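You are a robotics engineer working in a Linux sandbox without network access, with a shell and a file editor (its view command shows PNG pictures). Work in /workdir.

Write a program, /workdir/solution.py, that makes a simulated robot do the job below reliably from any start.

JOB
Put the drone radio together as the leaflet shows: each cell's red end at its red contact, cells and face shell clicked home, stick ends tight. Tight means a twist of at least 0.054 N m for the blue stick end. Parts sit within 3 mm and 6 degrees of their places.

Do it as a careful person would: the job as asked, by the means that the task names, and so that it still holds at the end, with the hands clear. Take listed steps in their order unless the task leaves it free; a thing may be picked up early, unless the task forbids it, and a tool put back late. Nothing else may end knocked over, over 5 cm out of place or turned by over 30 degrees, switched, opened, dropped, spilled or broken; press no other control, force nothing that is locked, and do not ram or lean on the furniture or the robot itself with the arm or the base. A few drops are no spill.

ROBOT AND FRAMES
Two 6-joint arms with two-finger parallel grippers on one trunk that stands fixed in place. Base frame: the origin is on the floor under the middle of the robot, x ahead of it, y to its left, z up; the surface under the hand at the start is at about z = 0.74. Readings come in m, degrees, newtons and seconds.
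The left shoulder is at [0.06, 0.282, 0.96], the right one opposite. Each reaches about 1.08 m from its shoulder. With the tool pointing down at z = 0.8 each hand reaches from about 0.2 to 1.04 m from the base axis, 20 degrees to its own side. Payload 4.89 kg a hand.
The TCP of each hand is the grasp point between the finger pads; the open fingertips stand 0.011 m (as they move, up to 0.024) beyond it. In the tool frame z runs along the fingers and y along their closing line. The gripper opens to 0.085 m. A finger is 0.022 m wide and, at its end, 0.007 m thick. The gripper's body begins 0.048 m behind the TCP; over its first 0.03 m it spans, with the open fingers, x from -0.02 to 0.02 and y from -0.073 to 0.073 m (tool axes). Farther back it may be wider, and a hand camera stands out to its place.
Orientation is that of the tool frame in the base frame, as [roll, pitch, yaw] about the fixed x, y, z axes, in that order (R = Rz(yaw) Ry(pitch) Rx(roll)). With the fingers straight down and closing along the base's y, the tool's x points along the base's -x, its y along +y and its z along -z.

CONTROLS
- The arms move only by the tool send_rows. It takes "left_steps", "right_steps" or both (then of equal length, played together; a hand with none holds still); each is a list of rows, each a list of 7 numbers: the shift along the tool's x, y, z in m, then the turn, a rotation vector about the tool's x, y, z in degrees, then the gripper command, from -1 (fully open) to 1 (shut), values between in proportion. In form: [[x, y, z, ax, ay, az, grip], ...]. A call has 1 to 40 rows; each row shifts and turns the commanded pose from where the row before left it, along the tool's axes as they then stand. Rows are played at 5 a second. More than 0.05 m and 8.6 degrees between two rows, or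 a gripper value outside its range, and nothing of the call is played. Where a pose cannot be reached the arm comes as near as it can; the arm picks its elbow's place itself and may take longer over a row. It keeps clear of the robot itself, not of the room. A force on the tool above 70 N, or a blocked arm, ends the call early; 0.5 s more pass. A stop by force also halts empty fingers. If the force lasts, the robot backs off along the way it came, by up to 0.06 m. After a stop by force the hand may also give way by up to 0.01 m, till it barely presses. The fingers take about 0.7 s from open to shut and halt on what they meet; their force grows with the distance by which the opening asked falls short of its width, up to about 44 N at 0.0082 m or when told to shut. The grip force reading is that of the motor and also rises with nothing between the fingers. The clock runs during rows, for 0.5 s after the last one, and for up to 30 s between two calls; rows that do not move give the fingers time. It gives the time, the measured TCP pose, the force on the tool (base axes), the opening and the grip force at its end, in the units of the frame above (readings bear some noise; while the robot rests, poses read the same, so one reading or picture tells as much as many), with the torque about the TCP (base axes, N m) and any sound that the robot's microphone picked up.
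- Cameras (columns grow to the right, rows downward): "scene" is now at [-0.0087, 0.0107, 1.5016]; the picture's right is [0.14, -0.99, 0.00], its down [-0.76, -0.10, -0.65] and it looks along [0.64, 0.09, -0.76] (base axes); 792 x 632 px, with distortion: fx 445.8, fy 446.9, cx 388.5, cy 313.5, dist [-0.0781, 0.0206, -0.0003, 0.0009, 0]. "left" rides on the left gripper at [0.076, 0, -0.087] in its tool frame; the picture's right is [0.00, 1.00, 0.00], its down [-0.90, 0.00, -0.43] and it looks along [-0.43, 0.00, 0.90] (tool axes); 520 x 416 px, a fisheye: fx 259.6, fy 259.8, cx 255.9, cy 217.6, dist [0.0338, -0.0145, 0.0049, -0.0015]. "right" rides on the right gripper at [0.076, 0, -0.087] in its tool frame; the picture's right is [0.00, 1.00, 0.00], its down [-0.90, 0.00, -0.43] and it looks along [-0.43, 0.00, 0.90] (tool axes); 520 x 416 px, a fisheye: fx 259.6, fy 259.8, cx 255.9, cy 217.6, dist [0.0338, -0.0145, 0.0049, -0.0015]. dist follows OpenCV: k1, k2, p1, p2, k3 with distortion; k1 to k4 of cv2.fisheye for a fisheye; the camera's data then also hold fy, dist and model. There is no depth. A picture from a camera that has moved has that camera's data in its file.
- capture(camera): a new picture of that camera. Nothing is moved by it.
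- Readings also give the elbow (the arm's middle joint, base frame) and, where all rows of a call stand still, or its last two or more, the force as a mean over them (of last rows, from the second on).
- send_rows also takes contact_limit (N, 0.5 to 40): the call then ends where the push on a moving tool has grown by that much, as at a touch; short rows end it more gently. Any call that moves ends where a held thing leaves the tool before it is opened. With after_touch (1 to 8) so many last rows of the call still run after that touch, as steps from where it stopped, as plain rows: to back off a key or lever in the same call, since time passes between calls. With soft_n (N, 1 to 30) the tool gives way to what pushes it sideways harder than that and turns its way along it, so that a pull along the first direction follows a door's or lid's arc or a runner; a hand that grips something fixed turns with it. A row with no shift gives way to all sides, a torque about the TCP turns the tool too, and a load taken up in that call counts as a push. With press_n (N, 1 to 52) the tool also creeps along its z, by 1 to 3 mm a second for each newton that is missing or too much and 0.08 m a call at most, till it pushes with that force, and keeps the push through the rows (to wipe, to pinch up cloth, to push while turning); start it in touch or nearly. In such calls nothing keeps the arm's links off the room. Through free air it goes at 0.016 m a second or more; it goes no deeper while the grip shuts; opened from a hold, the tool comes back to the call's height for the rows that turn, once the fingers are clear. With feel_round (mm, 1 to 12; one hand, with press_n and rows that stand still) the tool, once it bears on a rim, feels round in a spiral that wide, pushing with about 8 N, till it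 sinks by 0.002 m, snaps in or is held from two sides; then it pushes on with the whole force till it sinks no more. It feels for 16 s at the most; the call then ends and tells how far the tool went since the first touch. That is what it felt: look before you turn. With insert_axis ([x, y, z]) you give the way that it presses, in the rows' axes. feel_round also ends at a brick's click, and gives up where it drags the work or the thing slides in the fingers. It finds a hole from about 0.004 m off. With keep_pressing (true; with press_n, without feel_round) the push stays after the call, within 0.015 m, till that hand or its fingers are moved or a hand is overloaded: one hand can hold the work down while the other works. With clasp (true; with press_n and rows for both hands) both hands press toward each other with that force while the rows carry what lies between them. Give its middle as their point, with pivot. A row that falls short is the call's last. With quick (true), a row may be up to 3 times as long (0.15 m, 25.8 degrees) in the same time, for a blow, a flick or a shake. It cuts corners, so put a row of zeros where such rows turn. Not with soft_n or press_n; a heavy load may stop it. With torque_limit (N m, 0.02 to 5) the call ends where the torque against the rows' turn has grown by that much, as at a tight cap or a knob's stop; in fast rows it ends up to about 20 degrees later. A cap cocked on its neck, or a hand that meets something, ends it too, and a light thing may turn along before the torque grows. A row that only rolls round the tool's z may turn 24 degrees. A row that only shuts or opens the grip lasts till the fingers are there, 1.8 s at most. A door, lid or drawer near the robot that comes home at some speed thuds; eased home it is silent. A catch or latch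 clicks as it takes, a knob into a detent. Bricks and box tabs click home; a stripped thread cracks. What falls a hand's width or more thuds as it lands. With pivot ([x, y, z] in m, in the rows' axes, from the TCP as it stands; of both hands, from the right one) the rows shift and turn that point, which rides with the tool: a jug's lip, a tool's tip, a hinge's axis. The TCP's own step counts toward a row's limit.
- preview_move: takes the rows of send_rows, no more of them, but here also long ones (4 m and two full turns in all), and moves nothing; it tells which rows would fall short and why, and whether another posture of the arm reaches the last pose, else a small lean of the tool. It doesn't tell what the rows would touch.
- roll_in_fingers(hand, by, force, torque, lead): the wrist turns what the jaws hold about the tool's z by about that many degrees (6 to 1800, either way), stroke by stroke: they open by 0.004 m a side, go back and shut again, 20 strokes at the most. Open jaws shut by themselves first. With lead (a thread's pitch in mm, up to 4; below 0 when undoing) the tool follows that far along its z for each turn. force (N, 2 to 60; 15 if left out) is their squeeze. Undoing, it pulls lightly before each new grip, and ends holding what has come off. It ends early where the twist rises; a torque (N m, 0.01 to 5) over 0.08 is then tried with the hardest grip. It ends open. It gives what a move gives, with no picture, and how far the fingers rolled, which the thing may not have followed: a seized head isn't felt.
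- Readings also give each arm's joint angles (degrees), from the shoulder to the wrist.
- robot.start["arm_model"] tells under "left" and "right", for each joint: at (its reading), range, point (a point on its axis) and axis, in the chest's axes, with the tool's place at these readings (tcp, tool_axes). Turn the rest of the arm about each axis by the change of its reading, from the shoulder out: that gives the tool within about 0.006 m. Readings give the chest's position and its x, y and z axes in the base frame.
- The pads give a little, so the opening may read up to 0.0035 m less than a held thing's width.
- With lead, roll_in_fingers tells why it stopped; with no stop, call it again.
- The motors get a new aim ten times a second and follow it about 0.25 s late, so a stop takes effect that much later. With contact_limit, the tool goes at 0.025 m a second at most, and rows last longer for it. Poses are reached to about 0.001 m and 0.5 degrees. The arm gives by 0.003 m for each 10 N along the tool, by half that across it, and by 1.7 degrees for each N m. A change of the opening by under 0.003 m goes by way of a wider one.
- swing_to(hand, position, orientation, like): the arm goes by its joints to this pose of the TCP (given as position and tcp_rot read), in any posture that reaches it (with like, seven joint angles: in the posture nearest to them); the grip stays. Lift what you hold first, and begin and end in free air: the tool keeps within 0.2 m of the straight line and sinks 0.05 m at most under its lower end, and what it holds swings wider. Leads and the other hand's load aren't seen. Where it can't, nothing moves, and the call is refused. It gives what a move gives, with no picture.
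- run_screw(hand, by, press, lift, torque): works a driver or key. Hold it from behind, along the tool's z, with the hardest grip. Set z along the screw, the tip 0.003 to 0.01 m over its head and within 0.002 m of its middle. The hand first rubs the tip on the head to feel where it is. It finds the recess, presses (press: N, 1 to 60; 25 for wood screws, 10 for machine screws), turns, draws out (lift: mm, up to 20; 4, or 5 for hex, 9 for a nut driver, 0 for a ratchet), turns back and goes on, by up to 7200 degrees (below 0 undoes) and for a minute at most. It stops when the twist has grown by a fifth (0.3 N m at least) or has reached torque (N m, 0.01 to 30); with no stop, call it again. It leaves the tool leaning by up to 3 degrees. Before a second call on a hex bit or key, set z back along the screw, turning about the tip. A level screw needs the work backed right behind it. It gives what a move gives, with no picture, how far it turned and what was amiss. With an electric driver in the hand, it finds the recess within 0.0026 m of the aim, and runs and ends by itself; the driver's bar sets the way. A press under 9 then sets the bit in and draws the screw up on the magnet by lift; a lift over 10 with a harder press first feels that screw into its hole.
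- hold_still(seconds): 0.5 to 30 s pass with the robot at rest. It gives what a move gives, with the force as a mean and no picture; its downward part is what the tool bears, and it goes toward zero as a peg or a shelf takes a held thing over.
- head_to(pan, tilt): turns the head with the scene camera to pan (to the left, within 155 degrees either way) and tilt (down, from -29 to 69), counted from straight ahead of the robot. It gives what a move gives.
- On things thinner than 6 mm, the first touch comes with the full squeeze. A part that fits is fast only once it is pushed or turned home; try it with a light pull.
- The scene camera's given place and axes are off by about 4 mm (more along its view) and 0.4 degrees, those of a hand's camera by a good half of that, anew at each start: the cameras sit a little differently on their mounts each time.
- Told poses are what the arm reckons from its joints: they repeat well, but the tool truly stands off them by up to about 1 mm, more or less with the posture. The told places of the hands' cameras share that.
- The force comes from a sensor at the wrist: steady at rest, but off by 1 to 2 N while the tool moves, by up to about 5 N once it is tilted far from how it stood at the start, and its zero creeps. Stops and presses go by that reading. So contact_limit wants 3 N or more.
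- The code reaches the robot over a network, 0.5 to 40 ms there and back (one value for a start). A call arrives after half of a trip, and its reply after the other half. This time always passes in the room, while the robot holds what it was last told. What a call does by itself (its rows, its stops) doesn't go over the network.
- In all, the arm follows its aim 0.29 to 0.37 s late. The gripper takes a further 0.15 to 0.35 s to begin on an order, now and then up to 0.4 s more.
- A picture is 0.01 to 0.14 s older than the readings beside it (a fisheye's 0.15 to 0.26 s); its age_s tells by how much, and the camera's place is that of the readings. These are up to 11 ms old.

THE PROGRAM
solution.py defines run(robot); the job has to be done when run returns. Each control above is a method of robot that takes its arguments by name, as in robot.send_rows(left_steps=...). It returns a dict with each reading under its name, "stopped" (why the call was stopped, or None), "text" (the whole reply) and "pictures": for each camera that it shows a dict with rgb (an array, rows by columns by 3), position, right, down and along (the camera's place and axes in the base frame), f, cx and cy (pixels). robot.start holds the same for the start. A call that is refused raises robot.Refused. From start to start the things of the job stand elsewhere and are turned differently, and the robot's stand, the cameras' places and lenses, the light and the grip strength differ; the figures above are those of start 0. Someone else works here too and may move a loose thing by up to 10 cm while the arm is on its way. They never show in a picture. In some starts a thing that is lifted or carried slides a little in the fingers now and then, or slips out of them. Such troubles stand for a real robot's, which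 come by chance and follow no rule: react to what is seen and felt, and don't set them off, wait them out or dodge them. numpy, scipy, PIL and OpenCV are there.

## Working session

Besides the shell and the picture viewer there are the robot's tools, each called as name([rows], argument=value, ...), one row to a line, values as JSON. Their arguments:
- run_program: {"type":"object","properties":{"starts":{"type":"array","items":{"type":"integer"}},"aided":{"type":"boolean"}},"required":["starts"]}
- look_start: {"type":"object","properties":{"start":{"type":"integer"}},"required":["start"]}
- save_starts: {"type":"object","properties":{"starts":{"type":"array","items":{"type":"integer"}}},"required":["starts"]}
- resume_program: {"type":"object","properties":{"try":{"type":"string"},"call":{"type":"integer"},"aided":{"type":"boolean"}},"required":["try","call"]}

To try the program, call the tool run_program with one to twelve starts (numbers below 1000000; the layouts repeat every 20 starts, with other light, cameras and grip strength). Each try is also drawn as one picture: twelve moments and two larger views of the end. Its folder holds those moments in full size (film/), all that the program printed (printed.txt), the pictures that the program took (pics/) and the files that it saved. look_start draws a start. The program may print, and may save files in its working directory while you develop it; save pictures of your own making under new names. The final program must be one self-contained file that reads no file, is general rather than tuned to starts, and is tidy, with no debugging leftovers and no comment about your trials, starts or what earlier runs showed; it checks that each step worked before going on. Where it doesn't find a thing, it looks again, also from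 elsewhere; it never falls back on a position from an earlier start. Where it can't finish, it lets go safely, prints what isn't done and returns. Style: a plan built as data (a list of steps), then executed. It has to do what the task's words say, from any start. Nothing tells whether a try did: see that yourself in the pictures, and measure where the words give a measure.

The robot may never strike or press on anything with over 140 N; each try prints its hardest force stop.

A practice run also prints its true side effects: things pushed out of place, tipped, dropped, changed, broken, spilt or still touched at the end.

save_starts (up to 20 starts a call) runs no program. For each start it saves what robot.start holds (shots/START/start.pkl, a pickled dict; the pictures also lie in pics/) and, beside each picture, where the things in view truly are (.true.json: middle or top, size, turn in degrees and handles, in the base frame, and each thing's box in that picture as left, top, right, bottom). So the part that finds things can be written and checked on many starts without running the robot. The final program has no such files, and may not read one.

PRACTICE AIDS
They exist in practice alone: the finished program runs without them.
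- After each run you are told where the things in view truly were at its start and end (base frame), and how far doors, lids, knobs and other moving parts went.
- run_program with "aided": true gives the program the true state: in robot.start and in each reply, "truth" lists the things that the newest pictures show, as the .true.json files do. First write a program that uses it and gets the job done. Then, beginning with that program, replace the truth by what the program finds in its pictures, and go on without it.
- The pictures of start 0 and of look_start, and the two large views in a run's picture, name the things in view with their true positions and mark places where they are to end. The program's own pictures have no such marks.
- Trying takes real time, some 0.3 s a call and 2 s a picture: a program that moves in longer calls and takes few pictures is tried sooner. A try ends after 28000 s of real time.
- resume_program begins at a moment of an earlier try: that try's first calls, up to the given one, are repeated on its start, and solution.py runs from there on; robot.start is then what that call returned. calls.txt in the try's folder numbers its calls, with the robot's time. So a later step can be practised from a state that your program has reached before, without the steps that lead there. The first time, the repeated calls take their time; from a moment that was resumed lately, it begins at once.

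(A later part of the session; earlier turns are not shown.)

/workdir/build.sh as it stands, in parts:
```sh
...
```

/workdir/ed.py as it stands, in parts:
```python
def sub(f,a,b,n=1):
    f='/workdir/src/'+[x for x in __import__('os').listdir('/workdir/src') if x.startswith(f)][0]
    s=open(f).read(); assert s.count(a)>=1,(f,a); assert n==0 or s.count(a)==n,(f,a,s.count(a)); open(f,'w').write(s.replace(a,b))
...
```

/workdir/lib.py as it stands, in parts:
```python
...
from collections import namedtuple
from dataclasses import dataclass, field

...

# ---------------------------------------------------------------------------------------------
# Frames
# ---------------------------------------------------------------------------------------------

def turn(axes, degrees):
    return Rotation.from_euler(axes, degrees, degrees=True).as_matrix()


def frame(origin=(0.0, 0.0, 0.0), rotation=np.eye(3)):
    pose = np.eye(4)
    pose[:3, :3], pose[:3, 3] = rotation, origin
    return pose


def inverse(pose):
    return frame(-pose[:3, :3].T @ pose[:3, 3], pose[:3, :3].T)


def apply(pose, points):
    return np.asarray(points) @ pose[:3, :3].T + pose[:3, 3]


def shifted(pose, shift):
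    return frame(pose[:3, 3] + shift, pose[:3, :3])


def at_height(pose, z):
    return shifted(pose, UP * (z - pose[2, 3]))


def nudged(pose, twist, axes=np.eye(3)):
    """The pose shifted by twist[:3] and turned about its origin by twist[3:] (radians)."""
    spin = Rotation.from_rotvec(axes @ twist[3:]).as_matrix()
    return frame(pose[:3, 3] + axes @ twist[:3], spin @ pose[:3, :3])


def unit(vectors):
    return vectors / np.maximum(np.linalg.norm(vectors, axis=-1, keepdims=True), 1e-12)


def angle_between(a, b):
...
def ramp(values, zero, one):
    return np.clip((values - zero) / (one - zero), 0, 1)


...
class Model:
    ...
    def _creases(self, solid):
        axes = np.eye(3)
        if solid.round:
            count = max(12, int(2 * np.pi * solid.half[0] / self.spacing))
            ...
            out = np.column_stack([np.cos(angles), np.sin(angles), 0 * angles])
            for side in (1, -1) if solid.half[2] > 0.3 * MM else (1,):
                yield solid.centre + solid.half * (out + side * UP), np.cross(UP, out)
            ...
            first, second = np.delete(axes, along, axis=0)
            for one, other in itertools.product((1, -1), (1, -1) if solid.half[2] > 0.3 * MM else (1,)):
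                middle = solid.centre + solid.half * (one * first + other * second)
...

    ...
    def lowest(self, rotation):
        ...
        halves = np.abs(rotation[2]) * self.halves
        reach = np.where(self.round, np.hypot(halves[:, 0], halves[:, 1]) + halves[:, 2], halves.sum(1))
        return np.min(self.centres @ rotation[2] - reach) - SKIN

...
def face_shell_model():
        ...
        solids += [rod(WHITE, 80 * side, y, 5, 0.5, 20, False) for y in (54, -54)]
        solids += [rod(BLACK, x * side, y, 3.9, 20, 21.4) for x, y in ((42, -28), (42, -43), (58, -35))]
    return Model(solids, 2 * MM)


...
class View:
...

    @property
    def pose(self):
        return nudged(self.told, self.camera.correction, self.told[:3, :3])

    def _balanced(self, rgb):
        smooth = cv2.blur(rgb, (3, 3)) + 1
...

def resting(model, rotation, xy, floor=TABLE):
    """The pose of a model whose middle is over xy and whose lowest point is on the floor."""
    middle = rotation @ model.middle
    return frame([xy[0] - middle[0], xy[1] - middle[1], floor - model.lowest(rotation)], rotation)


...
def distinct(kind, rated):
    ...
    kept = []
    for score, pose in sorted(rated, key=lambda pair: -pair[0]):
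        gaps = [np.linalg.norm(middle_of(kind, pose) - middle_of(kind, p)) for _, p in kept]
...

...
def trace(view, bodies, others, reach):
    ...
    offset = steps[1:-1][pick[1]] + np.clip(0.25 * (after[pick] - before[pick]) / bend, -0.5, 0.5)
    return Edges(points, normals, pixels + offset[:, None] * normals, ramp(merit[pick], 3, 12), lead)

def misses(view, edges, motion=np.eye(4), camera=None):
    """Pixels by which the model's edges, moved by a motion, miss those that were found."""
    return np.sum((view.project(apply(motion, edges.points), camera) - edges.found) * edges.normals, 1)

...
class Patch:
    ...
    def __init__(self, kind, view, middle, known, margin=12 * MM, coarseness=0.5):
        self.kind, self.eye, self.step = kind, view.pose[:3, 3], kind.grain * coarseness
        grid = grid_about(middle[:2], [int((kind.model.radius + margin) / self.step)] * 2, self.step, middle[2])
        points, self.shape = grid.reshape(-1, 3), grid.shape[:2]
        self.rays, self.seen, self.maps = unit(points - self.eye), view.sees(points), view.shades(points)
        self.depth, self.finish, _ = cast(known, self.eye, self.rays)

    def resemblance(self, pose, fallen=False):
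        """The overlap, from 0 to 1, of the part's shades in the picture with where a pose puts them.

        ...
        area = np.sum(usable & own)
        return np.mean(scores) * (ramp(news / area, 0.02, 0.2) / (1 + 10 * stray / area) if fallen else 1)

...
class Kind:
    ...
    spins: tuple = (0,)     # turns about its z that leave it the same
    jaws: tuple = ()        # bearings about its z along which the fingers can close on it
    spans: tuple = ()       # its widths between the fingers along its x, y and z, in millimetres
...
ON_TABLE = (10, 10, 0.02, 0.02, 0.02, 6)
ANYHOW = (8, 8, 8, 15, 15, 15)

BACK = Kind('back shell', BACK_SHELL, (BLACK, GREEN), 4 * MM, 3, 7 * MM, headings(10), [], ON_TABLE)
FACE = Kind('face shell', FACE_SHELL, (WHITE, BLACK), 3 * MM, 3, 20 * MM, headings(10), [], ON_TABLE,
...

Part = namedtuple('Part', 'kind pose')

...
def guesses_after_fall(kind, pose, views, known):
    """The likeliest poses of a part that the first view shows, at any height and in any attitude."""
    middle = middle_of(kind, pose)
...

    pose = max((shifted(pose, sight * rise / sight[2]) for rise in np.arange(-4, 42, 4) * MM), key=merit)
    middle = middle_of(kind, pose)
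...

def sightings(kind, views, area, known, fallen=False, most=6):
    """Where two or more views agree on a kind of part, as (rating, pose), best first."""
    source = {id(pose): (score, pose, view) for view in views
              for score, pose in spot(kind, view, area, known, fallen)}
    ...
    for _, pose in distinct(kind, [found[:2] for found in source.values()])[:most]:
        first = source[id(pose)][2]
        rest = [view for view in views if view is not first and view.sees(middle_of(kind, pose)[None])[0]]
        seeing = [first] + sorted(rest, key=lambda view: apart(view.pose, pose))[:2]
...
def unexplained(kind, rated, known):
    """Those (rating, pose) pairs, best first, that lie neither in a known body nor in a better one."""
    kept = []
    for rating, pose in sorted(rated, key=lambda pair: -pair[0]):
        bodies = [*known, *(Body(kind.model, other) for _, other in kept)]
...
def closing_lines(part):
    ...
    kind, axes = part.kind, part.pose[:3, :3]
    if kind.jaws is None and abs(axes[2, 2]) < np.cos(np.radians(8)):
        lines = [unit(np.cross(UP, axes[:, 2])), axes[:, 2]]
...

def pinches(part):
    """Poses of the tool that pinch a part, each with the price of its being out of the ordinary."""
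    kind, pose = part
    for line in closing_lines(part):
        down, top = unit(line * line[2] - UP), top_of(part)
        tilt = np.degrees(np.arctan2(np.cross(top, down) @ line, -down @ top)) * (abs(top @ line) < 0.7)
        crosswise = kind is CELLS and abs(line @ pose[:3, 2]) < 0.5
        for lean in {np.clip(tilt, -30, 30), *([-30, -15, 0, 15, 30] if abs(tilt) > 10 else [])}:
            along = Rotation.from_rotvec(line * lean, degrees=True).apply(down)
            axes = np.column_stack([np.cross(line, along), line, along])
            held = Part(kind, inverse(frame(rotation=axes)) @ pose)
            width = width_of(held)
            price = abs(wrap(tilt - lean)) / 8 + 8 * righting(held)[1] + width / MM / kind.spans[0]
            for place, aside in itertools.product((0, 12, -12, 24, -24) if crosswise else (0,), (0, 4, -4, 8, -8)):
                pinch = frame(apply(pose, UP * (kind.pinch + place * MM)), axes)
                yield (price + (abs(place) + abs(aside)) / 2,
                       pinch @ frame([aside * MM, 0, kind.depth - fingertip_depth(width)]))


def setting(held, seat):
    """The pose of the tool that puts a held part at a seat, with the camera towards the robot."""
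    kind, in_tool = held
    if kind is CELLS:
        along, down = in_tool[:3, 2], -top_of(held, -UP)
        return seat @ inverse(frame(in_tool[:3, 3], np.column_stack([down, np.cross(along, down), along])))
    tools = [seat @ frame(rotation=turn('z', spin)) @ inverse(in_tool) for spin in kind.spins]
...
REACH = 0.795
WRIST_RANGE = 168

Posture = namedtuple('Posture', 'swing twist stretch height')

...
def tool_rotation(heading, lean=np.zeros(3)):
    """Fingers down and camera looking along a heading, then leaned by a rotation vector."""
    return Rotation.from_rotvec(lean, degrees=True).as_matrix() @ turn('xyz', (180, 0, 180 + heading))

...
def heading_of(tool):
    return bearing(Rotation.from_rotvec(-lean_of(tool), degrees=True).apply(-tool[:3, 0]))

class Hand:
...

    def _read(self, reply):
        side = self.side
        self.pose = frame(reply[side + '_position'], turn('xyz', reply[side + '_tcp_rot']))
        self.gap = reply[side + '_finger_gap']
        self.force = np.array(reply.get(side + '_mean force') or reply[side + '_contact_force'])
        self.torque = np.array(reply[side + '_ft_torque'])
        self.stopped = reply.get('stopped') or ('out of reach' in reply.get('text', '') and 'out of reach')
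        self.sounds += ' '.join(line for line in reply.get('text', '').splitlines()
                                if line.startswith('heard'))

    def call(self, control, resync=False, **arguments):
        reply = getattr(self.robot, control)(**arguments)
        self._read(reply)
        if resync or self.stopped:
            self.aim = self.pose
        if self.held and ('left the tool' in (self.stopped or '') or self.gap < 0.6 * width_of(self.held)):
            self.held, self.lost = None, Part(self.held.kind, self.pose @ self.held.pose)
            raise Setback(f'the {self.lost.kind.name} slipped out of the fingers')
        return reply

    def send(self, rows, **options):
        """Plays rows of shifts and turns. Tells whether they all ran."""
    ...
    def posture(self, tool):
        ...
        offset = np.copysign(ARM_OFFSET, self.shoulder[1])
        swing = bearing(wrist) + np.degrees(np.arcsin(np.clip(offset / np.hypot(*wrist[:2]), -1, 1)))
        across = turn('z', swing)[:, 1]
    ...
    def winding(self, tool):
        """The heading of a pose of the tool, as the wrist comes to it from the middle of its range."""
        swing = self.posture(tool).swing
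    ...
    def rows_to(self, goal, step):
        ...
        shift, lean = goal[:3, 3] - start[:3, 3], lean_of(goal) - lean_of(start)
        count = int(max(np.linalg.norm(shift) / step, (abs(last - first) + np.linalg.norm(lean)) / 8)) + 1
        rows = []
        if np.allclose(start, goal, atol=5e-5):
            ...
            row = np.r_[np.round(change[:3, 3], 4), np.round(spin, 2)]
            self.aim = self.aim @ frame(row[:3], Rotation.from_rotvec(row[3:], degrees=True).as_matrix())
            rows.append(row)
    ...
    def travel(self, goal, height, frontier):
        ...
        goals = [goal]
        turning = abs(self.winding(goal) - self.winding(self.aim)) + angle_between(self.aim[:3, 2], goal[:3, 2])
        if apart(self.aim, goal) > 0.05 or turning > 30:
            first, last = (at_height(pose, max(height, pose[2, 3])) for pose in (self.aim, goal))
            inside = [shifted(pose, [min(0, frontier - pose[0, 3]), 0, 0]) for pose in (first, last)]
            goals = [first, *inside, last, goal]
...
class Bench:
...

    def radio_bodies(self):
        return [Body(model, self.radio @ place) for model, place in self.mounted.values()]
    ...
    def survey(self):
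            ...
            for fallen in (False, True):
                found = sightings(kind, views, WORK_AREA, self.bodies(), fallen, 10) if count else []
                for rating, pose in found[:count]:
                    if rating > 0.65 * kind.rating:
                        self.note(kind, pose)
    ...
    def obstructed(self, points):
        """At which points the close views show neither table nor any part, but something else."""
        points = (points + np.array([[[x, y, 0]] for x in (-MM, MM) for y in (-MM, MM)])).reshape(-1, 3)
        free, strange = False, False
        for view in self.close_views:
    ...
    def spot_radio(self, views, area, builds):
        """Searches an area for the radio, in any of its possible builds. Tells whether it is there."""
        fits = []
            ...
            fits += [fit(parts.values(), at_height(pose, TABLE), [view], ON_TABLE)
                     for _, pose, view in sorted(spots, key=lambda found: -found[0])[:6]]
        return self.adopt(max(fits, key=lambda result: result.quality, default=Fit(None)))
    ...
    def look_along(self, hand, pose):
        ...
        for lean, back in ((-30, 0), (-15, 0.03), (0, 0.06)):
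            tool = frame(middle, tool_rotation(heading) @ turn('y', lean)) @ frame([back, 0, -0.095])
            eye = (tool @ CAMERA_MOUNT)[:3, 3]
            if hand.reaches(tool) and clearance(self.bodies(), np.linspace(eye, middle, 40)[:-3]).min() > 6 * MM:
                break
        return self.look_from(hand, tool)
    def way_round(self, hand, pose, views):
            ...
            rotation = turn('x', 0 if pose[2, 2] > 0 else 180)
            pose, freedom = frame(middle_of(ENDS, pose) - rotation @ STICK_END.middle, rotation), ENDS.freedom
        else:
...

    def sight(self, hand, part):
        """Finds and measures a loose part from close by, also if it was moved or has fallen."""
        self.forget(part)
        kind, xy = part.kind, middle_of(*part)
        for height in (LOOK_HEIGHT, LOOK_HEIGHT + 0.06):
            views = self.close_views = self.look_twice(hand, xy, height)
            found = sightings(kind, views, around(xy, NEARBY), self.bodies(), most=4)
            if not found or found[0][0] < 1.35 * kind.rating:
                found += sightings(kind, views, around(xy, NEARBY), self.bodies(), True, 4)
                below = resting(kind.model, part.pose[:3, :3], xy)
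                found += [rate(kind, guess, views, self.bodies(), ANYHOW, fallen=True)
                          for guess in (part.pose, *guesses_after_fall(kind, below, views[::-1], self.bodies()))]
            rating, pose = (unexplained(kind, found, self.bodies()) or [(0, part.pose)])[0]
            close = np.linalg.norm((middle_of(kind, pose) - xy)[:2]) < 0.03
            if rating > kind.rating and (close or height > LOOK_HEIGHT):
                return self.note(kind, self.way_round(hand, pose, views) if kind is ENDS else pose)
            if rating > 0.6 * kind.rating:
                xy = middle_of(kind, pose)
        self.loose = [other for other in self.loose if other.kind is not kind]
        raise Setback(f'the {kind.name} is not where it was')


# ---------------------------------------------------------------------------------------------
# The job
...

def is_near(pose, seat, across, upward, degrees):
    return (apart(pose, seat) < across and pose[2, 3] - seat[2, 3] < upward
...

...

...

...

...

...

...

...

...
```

```bash
cd /workdir && rm -rf /tmp/src_g && cp -r src /tmp/src_g && cat > /tmp/e6.py <<'E'
import sys,re; sys.path.insert(0,'/workdir')
from ed import *
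# helpers
sub('a_','''def frame(origin''','''def spun(degrees):
    """The rotation by a rotation vector."""
    return Rotation.from_rotvec(degrees, degrees=True).as_matrix()


def frame(origin''')
sub('a_','''    return np.clip((values - zero) / (one - zero), 0, 1)
''','''    """0 up to one bound, 1 from the other on, and in proportion between them."""
    return np.clip((values - zero) / (one - zero), 0, 1)


def best_first(scored):
    """Tuples that begin with a score, sorted by it."""
    return sorted(scored, key=lambda entry: -entry[0])
''')
sub('b_','''        axes = np.eye(3)
        if solid.round:''','''        axes, faces = np.eye(3), (1, -1) if solid.half[2] > 0.3 * MM else (1,)
        if solid.round:''')
sub('b_','for side in (1, -1) if solid.half[2] > 0.3 * MM else (1,):','for side in faces:')
sub('b_','itertools.product((1, -1), (1, -1) if solid.half[2] > 0.3 * MM else (1,)):','itertools.product((1, -1), faces):')
sub('b_','''        reach = np.where(self.round, np.hypot(halves[:, 0], halves[:, 1]) + halves[:, 2], halves.sum(1))
''','''        across = np.where(self.round, np.hypot(*halves[:, :2].T), halves[:, :2].sum(1))
''')
sub('b_','rotation[2] - reach) - SKIN','rotation[2] - across - halves[:, 2]) - SKIN')
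sub('b_','''21.4) for x, y in ((42''','''21.4)
                   for x, y in ((42''')
sub('c_','''    return Edges(points, normals, pixels + offset[:, None] * normals, ramp(merit[pick], 3, 12), lead)''','''    found = pixels + offset[:, None] * normals
    return Edges(points, normals, found, ramp(merit[pick], 3, 12), lead)''')
sub('c_','''    return np.sum((view.project(apply(motion, edges.points), camera) - edges.found) * edges.normals, 1)''','''    pixels = view.project(apply(motion, edges.points), camera)
    return np.sum((pixels - edges.found) * edges.normals, axis=1)''')
sub('c_','''        grid = grid_about(middle[:2], [int((kind.model.radius + margin) / self.step)] * 2, self.step, middle[2])
''','''        count = int((kind.model.radius + margin) / self.step)
        grid = grid_about(middle[:2], (count, count), self.step, middle[2])
''')
sub('c_','''        self.rays, self.seen, self.maps = unit(points - self.eye), view.sees(points), view.shades(points)
''','''        self.seen, self.maps = view.sees(points), view.shades(points)
        self.rays = unit(points - self.eye)
''')
sub('c_','''The overlap, from 0 to 1, of the part's shades in the picture with where a pose puts them.''','''The overlap, from 0 to 1, of the part's shades with where a pose puts them.''')
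sub('c_','''        return np.mean(scores) * (ramp(news / area, 0.02, 0.2) / (1 + 10 * stray / area) if fallen else 1)''','''        credit = ramp(news / area, 0.02, 0.2) / (1 + 10 * stray / area) if fallen else 1
        return credit * np.mean(scores)''')
sub('c_','for score, pose in sorted(rated, key=lambda pair: -pair[0]):','for score, pose in best_first(rated):')
sub('c_','''def resting(model, rotation, xy, floor=TABLE):''','''def centred(model, rotation, middle):
    """The pose of a model whose middle is at a point."""
    return frame(middle - rotation @ model.middle, rotation)


def resting(model, rotation, xy, floor=TABLE):''')
sub('c_','''    middle = rotation @ model.middle
    return frame([xy[0] - middle[0], xy[1] - middle[1], floor - model.lowest(rotation)], rotation)''','''    return at_height(centred(model, rotation, [*xy[:2], 0]), floor - model.lowest(rotation))''')
between('d_',"BACK = Kind(","Part = named",'''BACK = Kind('back shell', BACK_SHELL, (BLACK, GREEN), grain=4 * MM, tile=3, level=7 * MM,
            attitudes=headings(10), tumbles=[], freedom=ON_TABLE)
FACE = Kind('face shell', FACE_SHELL, (WHITE, BLACK), grain=3 * MM, tile=3, level=20 * MM,
            attitudes=headings(10), tumbles=[], freedom=ON_TABLE, rating=0.4, jaws=QUARTERS,
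            spans=(12, 22, 34), play=14 * MM, pinch=28 * MM, depth=6 * MM, slack=3 * MM)
CELLS = Kind('cell', CELL, (GREEN, RED), grain=2 * MM, tile=0.5, level=9 * MM,
             attitudes=headings(15, 90),
             tumbles=headings(45, 60) + headings(45, 120) + headings(360) + headings(360, 180),
             freedom=(8, 8, 4, 10, 10, 10), rating=0.45,
             spans=(18, 18, 65), play=14 * MM, pinch=0, depth=7 * MM, slack=4 * MM)
GIMBALS = Kind('gimbal', GIMBAL, (BLACK, WHITE), grain=1.5 * MM, tile=0.3, level=26 * MM,
               attitudes=headings(15, span=90),
               tumbles=headings(30, 90) + headings(45, 25) + headings(45, 140),
               freedom=ON_TABLE, rating=0.38, spins=QUARTERS, jaws=QUARTERS,
               spans=(40, 40, 45), play=14 * MM, pinch=15 * MM, depth=5.5 * MM, slack=6 * MM)
ENDS = Kind('stick end', STICK_END, (BLUE,), grain=1.5 * MM, tile=0.3, level=10 * MM,
            attitudes=headings(360), tumbles=headings(30, 90) + headings(360, 180),
            freedom=(8, 8, 5, 0.02, 0.02, 0.02), rating=0.55, spins=ALL_ROUND,
            spans=(14, 14, 18), play=12 * MM, pinch=11 * MM, depth=7 * MM, slack=8.5 * MM)

''')
sub('d_','''    jaws: tuple = ()        # bearings about its z along which the fingers can close on it''','''    jaws: tuple = ()        # bearings about its z at which the fingers can close; none if round''')
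sub('d_','if kind.jaws is None and abs','if not kind.jaws and abs')
sub('d_','The likeliest poses of a part that the first view shows, at any height and in any attitude.','The likeliest poses, at any height and in any attitude, of what the first view shows.')
between('d_','    pose = max((shifted(pose, sight','\n\ndef sightings','''    rises = np.arange(-4, 42, 4) * MM
    pose = max((shifted(pose, sight * rise / sight[2]) for rise in rises), key=merit)
    poses = [centred(kind.model, rotation, middle_of(kind, pose))
             for rotation in kind.tumbles + kind.attitudes[::3]]
    poses = sorted(poses, key=merit, reverse=True)[:16]
    climbed = best_first(climb(other, (6 * MM, 2 * MM)) for other in poses + [pose])
    return [pose, *poses[:3], *(other for _, other in climbed[:4])]
''')
sub('d_','''        first = source[id(pose)][2]
        rest = [view for view in views if view is not first and view.sees(middle_of(kind, pose)[None])[0]]''','''        first, middle = source[id(pose)][2], middle_of(kind, pose)
        rest = [view for view in views if view is not first and view.sees(middle[None])[0]]''')
sub('d_','Those (rating, pose) pairs, best first, that lie neither in a known body nor in a better one.','The (rating, pose) pairs, best first, that lie neither in a known body nor in each other.')
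sub('d_','for rating, pose in sorted(rated, key=lambda pair: -pair[0]):','for rating, pose in best_first(rated):')
between('d_','def pinches','\n\ndef setting','''def pinches(part):
    """Poses of the tool that pinch a part, each with the price of being out of the ordinary."""
    kind, pose = part
    for line in closing_lines(part):
        down, top = unit(line * line[2] - UP), top_of(part)
        tilt = np.degrees(np.arctan2(np.cross(top, down) @ line, -down @ top))
        tilt *= abs(top @ line) < 0.7
        crosswise = kind is CELLS and abs(line @ pose[:3, 2]) < 0.5
        places = (0, 12, -12, 24, -24) if crosswise else (0,)
        for lean in {np.clip(tilt, -30, 30), *([-30, -15, 0, 15, 30] if abs(tilt) > 10 else [])}:
            along = spun(line * lean) @ down
            axes = np.column_stack([np.cross(line, along), line, along])
            held = Part(kind, inverse(frame(rotation=axes)) @ pose)
            width = width_of(held)
            price = abs(wrap(tilt - lean)) / 8 + 8 * righting(held)[1] + width / MM / kind.spans[0]
            for place, aside in itertools.product(places, (0, 4, -4, 8, -8)):
                pinch = frame(apply(pose, UP * (kind.pinch + place * MM)), axes)
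                yield (price + (abs(place) + abs(aside)) / 2,
                       pinch @ frame([aside * MM, 0, kind.depth - fingertip_depth(width)]))
''')
sub('d_','''        return seat @ inverse(frame(in_tool[:3, 3], np.column_stack([down, np.cross(along, down), along])))''','''        axes = np.column_stack([down, np.cross(along, down), along])
        return seat @ inverse(frame(in_tool[:3, 3], axes))''')
sub('e_',"Rotation.from_rotvec(lean, degrees=True).as_matrix() @ turn","spun(lean) @ turn")
sub('e_',"Rotation.from_rotvec(-lean_of(tool), degrees=True).apply(-tool[:3, 0])","spun(-lean_of(tool)) @ -tool[:3, 0]")
sub('e_',"Rotation.from_rotvec(row[3:], degrees=True).as_matrix()","spun(row[3:])")
between('e_','    def _read','    def send','''    def _read(self, reply):
        side, text = self.side, reply.get('text', '')
        self.pose = frame(reply[side + '_position'], turn('xyz', reply[side + '_tcp_rot']))
        self.gap = reply[side + '_finger_gap']
        self.torque = np.array(reply[side + '_ft_torque'])
        self.stopped = reply.get('stopped') or ('out of reach' if 'out of reach' in text else '')
        self.sounds += ' '.join(line for line in text.splitlines() if line.startswith('heard'))

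    def call(self, control, resync=False, **arguments):
        """Uses one of the robot's controls, and notices if the held part is lost meanwhile."""
        reply = getattr(self.robot, control)(**arguments)
        self._read(reply)
        if resync or self.stopped:
            self.aim = self.pose
        if self.held and ('left the tool' in self.stopped or self.gap < 0.6 * width_of(self.held)):
            self.held, self.lost = None, Part(self.held.kind, self.pose @ self.held.pose)
            raise Setback(f'the {self.lost.kind.name} slipped out of the fingers')
        return reply

''')
sub('e_','''        swing = bearing(wrist) + np.degrees(np.arcsin(np.clip(offset / np.hypot(*wrist[:2]), -1, 1)))''','''        skew = np.arcsin(np.clip(offset / np.hypot(*wrist[:2]), -1, 1))
        swing = bearing(wrist) + np.degrees(skew)''')
sub('e_','The heading of a pose of the tool, as the wrist comes to it from the middle of its range.',"The heading of a pose of the tool, counted from the middle of the wrist's range.")
sub('e_','''        count = int(max(np.linalg.norm(shift) / step, (abs(last - first) + np.linalg.norm(lean)) / 8)) + 1
''','''        turning = abs(last - first) + np.linalg.norm(lean)
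        count = int(max(np.linalg.norm(shift) / step, turning / ROW_TURN)) + 1
''')
sub('e_','WRIST_RANGE = 168\n','WRIST_RANGE = 168\nROW_TURN = 8\n')
sub('e_','''        turning = abs(self.winding(goal) - self.winding(self.aim)) + angle_between(self.aim[:3, 2], goal[:3, 2])
''','''        turning = abs(self.winding(goal) - self.winding(self.aim))
        turning += angle_between(self.aim[:3, 2], goal[:3, 2])
''')
sub('e_','''            inside = [shifted(pose, [min(0, frontier - pose[0, 3]), 0, 0]) for pose in (first, last)]''','''            inside = [shifted(end, [min(0, frontier - end[0, 3]), 0, 0]) for end in (first, last)]''')
sub('f_','''                found = sightings(kind, views, WORK_AREA, self.bodies(), fallen, 10) if count else []
                for rating, pose in found[:count]:
''','''                if not count:
                    break
                found = sightings(kind, views, WORK_AREA, self.bodies(), fallen, most=10)
                for rating, pose in found[:count]:
''')
sub('f_','''        points = (points + np.array([[[x, y, 0]] for x in (-MM, MM) for y in (-MM, MM)])).reshape(-1, 3)
''','''        corners = np.array([[[x, y, 0]] for x in (-MM, MM) for y in (-MM, MM)])
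        points = (points + corners).reshape(-1, 3)
''')
sub('f_','Searches an area for the radio, in any of its possible builds. Tells whether it is there.','Searches an area for the radio, in any of the given builds. Tells whether it is there.')
sub('f_','sorted(spots, key=lambda found: -found[0])[:6]','best_first(spots)[:6]')
sub('f_','''            tool = frame(middle, tool_rotation(heading) @ turn('y', lean)) @ frame([back, 0, -0.095])
            eye = (tool @ CAMERA_MOUNT)[:3, 3]
            if hand.reaches(tool) and clearance(self.bodies(), np.linspace(eye, middle, 40)[:-3]).min() > 6 * MM:
''','''            rotation = tool_rotation(heading) @ turn('y', lean)
            tool = frame(middle, rotation) @ frame([back, 0, -0.095])
            sight = np.linspace((tool @ CAMERA_MOUNT)[:3, 3], middle, 40)[:-3]
            if hand.reaches(tool) and clearance(self.bodies(), sight).min() > 6 * MM:
''')
sub('f_','frame(middle_of(ENDS, pose) - rotation @ STICK_END.middle, rotation), ENDS.freedom','centred(STICK_END, rotation, middle_of(ENDS, pose)), ENDS.freedom')
between('f_','    def sight(',None,'''    def sight(self, hand, part):
        """Finds and measures a loose part from close by, also if it was moved or has fallen."""
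        self.forget(part)
        kind, xy, known = part.kind, middle_of(*part), self.bodies()
        for height in (LOOK_HEIGHT, LOOK_HEIGHT + 0.06):
            views = self.close_views = self.look_twice(hand, xy, height)
            found = sightings(kind, views, around(xy, NEARBY), known)
            if not found or found[0][0] < 1.35 * kind.rating:
                found += sightings(kind, views, around(xy, NEARBY), known, fallen=True)
                below = resting(kind.model, part.pose[:3, :3], xy)
                guesses = [part.pose, *guesses_after_fall(kind, below, views[::-1], known)]
                found += [rate(kind, guess, views, known, ANYHOW, fallen=True) for guess in guesses]
            rating, pose = (unexplained(kind, found, known) or [(0, part.pose)])[0]
            close = np.linalg.norm((middle_of(kind, pose) - xy)[:2]) < 0.03
            if rating > kind.rating and (close or height > LOOK_HEIGHT):
                return self.note(kind, self.way_round(hand, pose, views) if kind is ENDS else pose)
            if rating > 0.6 * kind.rating:
                xy = middle_of(kind, pose)
        self.loose = [other for other in self.loose if other.kind is not kind]
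        raise Setback(f'the {kind.name} is not where it was')


''')
sub('d_','fallen=False, most=6):','fallen=False, most=4):')
sub('z_','fallen=False,most=6):','fallen=False,most=4):')
sub('g_','The first of the steps. Of twins the farther seat comes first: it is then not in the way.','The next step. Of twin seats the farther is filled first, to keep the way clear.')
sub('g_','''        return max(twins, key=lambda step: sum(apart(self.radio @ step.seat, pose) for pose in poses))''','''        ways = [sum(apart(self.radio @ step.seat, pose) for pose in poses) for step in twins]
        return twins[np.argmax(ways)]''')
sub('g_','''            price += far_back * max(0, -tool[0, 2]) * 20 + (0.2 + far_back) * (heading_of(tool) / 90) ** 2
            if price > lowest or not (hand.reaches(tool) and hand.reaches(shifted(tool, UP * 0.08))):
                continue
            held = Part(kind, inverse(tool) @ pose)
            price += (heading_of(setting(held, seat)) / 90) ** 2 if self.suits(hand, held, seat) else 5
''','''            price += far_back * max(0, -tool[0, 2]) * 20 + (0.2 + far_back) * awkwardness(tool)
            if price > lowest or not all(map(hand.reaches, (tool, shifted(tool, UP * 0.08)))):
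                continue
            held = Part(kind, inverse(tool) @ pose)
            price += awkwardness(setting(held, seat)) if self.suits(hand, held, seat) else 5
''')
sub('g_','''def is_near(''','''def awkwardness(tool):
    """The price of turning the hand's camera away from the robot."""
    return (heading_of(tool) / 90) ** 2


def is_near(''')
sub('g_','''        gaps = [min(np.linalg.norm(fingertips(grasp) - pair, axis=1).max() for pair in (tips, tips[::-1]))
                for tips in self.blocked]
''','''        tips = fingertips(grasp)
        gaps = [min(np.linalg.norm(tips - pair[::order], axis=1).max() for order in (1, -1))
                for pair in self.blocked]
''')
between('g_','        best = (0, None)\n','    # Setting a part down','''        best, pose = 0, None
        for down, across, tilt in itertools.product((0, 4, 8), (0, 5, -5), (0, 10, -10)):
            slide = frame(np.array([across, 0, down]) * MM, turn('y', tilt))
            guess = hand.pose @ pinch @ slide @ inverse(pinch) @ in_tool
            rating, found = rate(kind, guess, [view], self.bodies(), IN_FINGERS, hand.pose[:3, :3])
            if rating > best:
                best, pose = rating, found
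            if best > 1.2 * kind.rating:
                break
        if best < 0.7 * kind.rating:
            raise Setback(f'the {kind.name} has slid out of true')
        hand.held = Part(kind, inverse(hand.pose) @ pose)
        return Body(kind.model, pose)

''')
sub('d_','ANYHOW = (8, 8, 8, 15, 15, 15)\n','IN_FINGERS = (2, 0.5, 2, 0.5, 4, 0.5)\nANYHOW = (8, 8, 8, 15, 15, 15)\n')
sub('g_','''            low = np.unique(np.round(offsets[offsets[:, 2] + rise < 0.045, :2] / MAP_STEP), axis=0) * MAP_STEP
''','''            low = offsets[offsets[:, 2] + rise < 0.045, :2]
            low = np.unique(np.round(low / MAP_STEP), axis=0) * MAP_STEP
''')
sub('g_','''rotation)) for i in np.argsort(-merit)[:300]]''','''rotation))
                      for i in np.argsort(-merit)[:300]]''')
sub('g_','''        for _, tool in sorted(rated, key=lambda pair: -pair[0]):
            handy = hand.reaches(tool) and 0.3 < hand.posture(tool_at(tool[:3, 3], LOOK_HEIGHT)).stretch < 0.68
''','''        for _, tool in best_first(rated):
            stretch = hand.posture(tool_at(tool[:3, 3], LOOK_HEIGHT)).stretch
            handy = hand.reaches(tool) and 0.3 < stretch < 0.68
''')
sub('g_','''        if self.attempt and self.radio is not None and self.is_seated(step, self.hand_for(self.radio)):
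''','''        if self.attempt and self.mapped and self.is_seated(step, self.hand_for(self.radio)):
''')
sub('f_','''    def radio_bodies(self):''','''    @property
    def mapped(self):
        return self.bare is not None

    def radio_bodies(self):''')
sub('g_','''        self.take_stock(hand, self.look_from(hand, at_height(tool, over + hand.overhang()), over), True)
''','''        view = self.look_from(hand, at_height(tool, over + hand.overhang()), over)
        self.take_stock(hand, view, radio_shows=True)
''')
sub('g_','''        self.take_stock(hand, self.look_from(hand, tool, self.carrying_height(hand, tool)), not hides_radio)
''','''        view = self.look_from(hand, tool, self.carrying_height(hand, tool))
        self.take_stock(hand, view, radio_shows=not hides_radio)
''')
sub('g_','Turns a stick end on in small steps, with the hardest grip, and tells whether it is tight.','Turns a stick end on in small steps, with the hardest grip. Tells whether it is tight.')
between('g_',"Step = namedtuple('Step'","def title",'''# ---------------------------------------------------------------------------------------------
# The plan
# ---------------------------------------------------------------------------------------------

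@dataclass(eq=False)
class Step:
    """What is to be done with a part. Right and left are those of someone who holds the radio."""
    action: callable
    name: str
    seat: np.ndarray    # the part's place in the back shell
    kind: Kind
    leeway: float       # by how much it may seem to stand above that place
    lead_in: float      # the height over it at which the part is still clear of everything
    push: float         # N, to put it there
    clicks: bool = False


def place(x, y, z, rotation=np.eye(3)):
    """A pose in the back shell, in millimetres."""
    return frame(np.array([x, y, z]) * MM, rotation)


IN_BAY = dict(kind=CELLS, leeway=2 * MM, lead_in=18 * MM, push=12, clicks=True)
IN_POCKET = dict(kind=GIMBALS, leeway=3 * MM, lead_in=14 * MM, push=8)
ON_SHELL = dict(kind=FACE, leeway=1.5 * MM, lead_in=24 * MM, push=12, clicks=True)
ON_STICK = dict(kind=ENDS, leeway=3.5 * MM, lead_in=11 * MM, push=5)
RED_END_RIGHT = turn('y', 90)

PLAN = [
    Step(Job.mount, 'right cell', place(40, -31, 17, RED_END_RIGHT), **IN_BAY),
    Step(Job.mount, 'left cell', place(-40, -31, 17, RED_END_RIGHT), **IN_BAY),
    Step(Job.mount, 'right gimbal', place(48, 22, 4.5), **IN_POCKET),
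    Step(Job.mount, 'left gimbal', place(-48, 22, 4.5), **IN_POCKET),
    Step(Job.mount, 'face shell', place(0, 0, 14.2), **ON_SHELL),
    Step(Job.mount, 'right stick end', place(48, 22, 43.5), **ON_STICK),
    Step(Job.tighten, 'right stick end', place(48, 22, 43.5), **ON_STICK),
    Step(Job.mount, 'left stick end', place(-48, 22, 43.5), **ON_STICK),
    Step(Job.tighten, 'left stick end', place(-48, 22, 43.5), **ON_STICK),
]


''')
sub('g_','step._replace(seat=shifted','replace(step, seat=shifted')
sub('a_','import dataclass, field','import dataclass, field, replace')
sub('g_','def place(x, y','def seat_at(x, y'); sub('g_',"', place(","', seat_at(",0)
E
python /tmp/e6.py && ./build.sh dev && python -c "import solution" && awk 'length>100{print NR": "$0}' lib.py; wc -l lib.py; grep -n "best_first\|key=lambda" lib.py | grep lambda
```

```text
1670 lib.py
89:    return sorted(scored, key=lambda entry: -entry[0])
762:        seeing = [first] + sorted(rest, key=lambda view: apart(view.pose, pose))[:2]
862:    return min(tools, key=lambda tool: abs(heading_of(tool)))
1193:        return self.adopt(max(fits, key=lambda result: result.quality, default=Fit(None)))
1376:        for price, tool in sorted(pinches(part), key=lambda pair: pair[0]):
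1507:        part = min(parts, key=lambda part: apart(part.pose, self.radio @ step.seat))
```

```bash
cd /workdir && cat > /tmp/sl.py <<'E'
import re,sys,glob,numpy as np
for d in sorted(sum([glob.glob(f'/workdir/runs/{p}*') for p in sys.argv[1:]],[])):
    L=open(d+'/out.txt').read().split('\n'); T=None
    for i,l in enumerate(L):
        if 'the cell slipped' in l and not any('DROP' in x for x in L[i-4:i]):
            p=re.search(r'p\[(.*?)\]',L[i-1]); p=np.array(eval(p[1]))
            pick=[x for x in L[:i] if 'open<shut<pick' in x][-1]; q=np.array(eval(re.search(r'p\[(.*?)\]',pick)[1]))
            nxt=[x for x in L[i:] if x.startswith('   T')][1]
            print(d[-12:],'from',q.round().tolist(),'at',p.round().tolist(),re.findall(r'cell(\S+)',nxt))
E
python /tmp/sl.py 02
```

```text
022_start128 from [460.0, -37.0, 765.0] at [507.0, 40.0, 831.0] ['[574,60,757]y-85t2', '[482,31,749]y25t9']
022_start130 from [556.0, 78.0, 766.0] at [540.0, 144.0, 833.0] ['[528,187,749]y9t173', '[441,-7,749]y-75t0']
024_start130 from [544.0, 74.0, 770.0] at [513.0, -56.0, 833.0] ['[461,17,749]y-46t135', '[434,-9,749]y-75t49']
024_start135 from [457.0, 216.0, 774.0] at [462.0, 148.0, 833.0] ['[870,398,9]y52t18', '[461,221,757]y92t2']
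025_start136 from [492.0, 264.0, 768.0] at [587.0, 236.0, 802.0] ['[536,259,749]y16t20', '[550,-2,749]y-73t0']
025_start136 from [550.0, -1.0, 766.0] at [550.0, -1.0, 831.0] ['[714,254,758]y105t19', '[551,0,749]y-72t17']
025_start138 from [578.0, 207.0, 767.0] at [578.0, 207.0, 802.0] ['[576,200,749]y162t92', '[708,30,757]y-92t35']
025_start138 from [617.0, 120.0, 765.0] at [671.0, 114.0, 801.0] ['[651,121,756]y164t165', '[708,30,757]y-92t35']
025_start141 from [495.0, 22.0, 766.0] at [545.0, 50.0, 832.0] ['[419,191,749]y88t0', '[517,23,749]y-129t31']
028_start224 from [511.0, 125.0, 769.0] at [511.0, 125.0, 801.0] ['[522,398,749]y-94t0', '[512,138,751]y-9t102']
029_start225 from [465.0, -59.0, 766.0] at [551.0, 23.0, 802.0] ['[412,260,749]y176t0', '[513,-11,749]y-79t27']
029_start228 from [452.0, -128.0, 766.0] at [487.0, -44.0, 802.0] ['[574,59,757]y-85t4', '[475,-78,749]y75t123']
029_start233 from [520.0, 64.0, 766.0] at [604.0, 117.0, 802.0] ['[503,202,752]y-14t11', '[573,97,749]y-138t21']
029_start238 from [579.0, 207.0, 766.0] at [711.0, 110.0, 791.0] ['[711,110,758]y-91t124', '[709,30,757]y-91t1']
029_start239 from [450.0, 302.0, 769.0] at [576.0, 154.0, 801.0] ['[557,163,760]y-51t18', '[586,75,757]y-83t4']
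```

```bash
cd /workdir && for d in runs/029* runs/028*; do echo -n "${d: -3}: "; awk '/open<shut<pick/{match($0,/ g[0-9.]+/); g=substr($0,RSTART+2,RLENGTH-2); want=1; next} want&&/move<(travel|_bring)/{match($0,/p\[[^]]*\]/); split(substr($0,RSTART+2,RLENGTH-3),a,","); if(g>16&&g<20) printf "c%d ",a[3]; if(g>38&&g<42) printf "g%d ",a[3]; want=0}' $d/out.txt; echo; done
```

```text
225: c802 c799 c799 g805 g806 
226: c799 c801 g805 g806 
227: c831 c800 g806 g806 
228: c801 c801 c799 g804 g804 
232: c800 c801 g805 g805 
233: c802 c801 c801 g804 g805 
234: c806 c800 g806 g805 
235: c799 c800 g805 g806 
236: c803 c831 g806 g805 
237: c800 c801 g805 g805 
238: c800 c800 g807 g805 
239: c800 c800 c811 c800 c801 g806 g805 
137: c800 c803 c801 c802 g806 g805 g806 g807 
207: c829 c801 c800 c805 c799 g806 g786 g804 g806 g805 
213: c801 c789 c800 c800 c831 c832 g805 g836 g807 g805 
217: c801 c800 c801 c800 g807 g805 g805 g807 
219: c800 c800 c800 c813 g805 g806 g806 
220: c800 c812 c800 c803 g806 g806 g807 g806 
221: c800 c799 c800 c800 g806 g806 g806 
222: c831 c799 
223: c800 c809 c801 c800 g805 g804 g806 g805 
224: c801 c799 c801 c801 g806 g788 g805 g806 g806 
```

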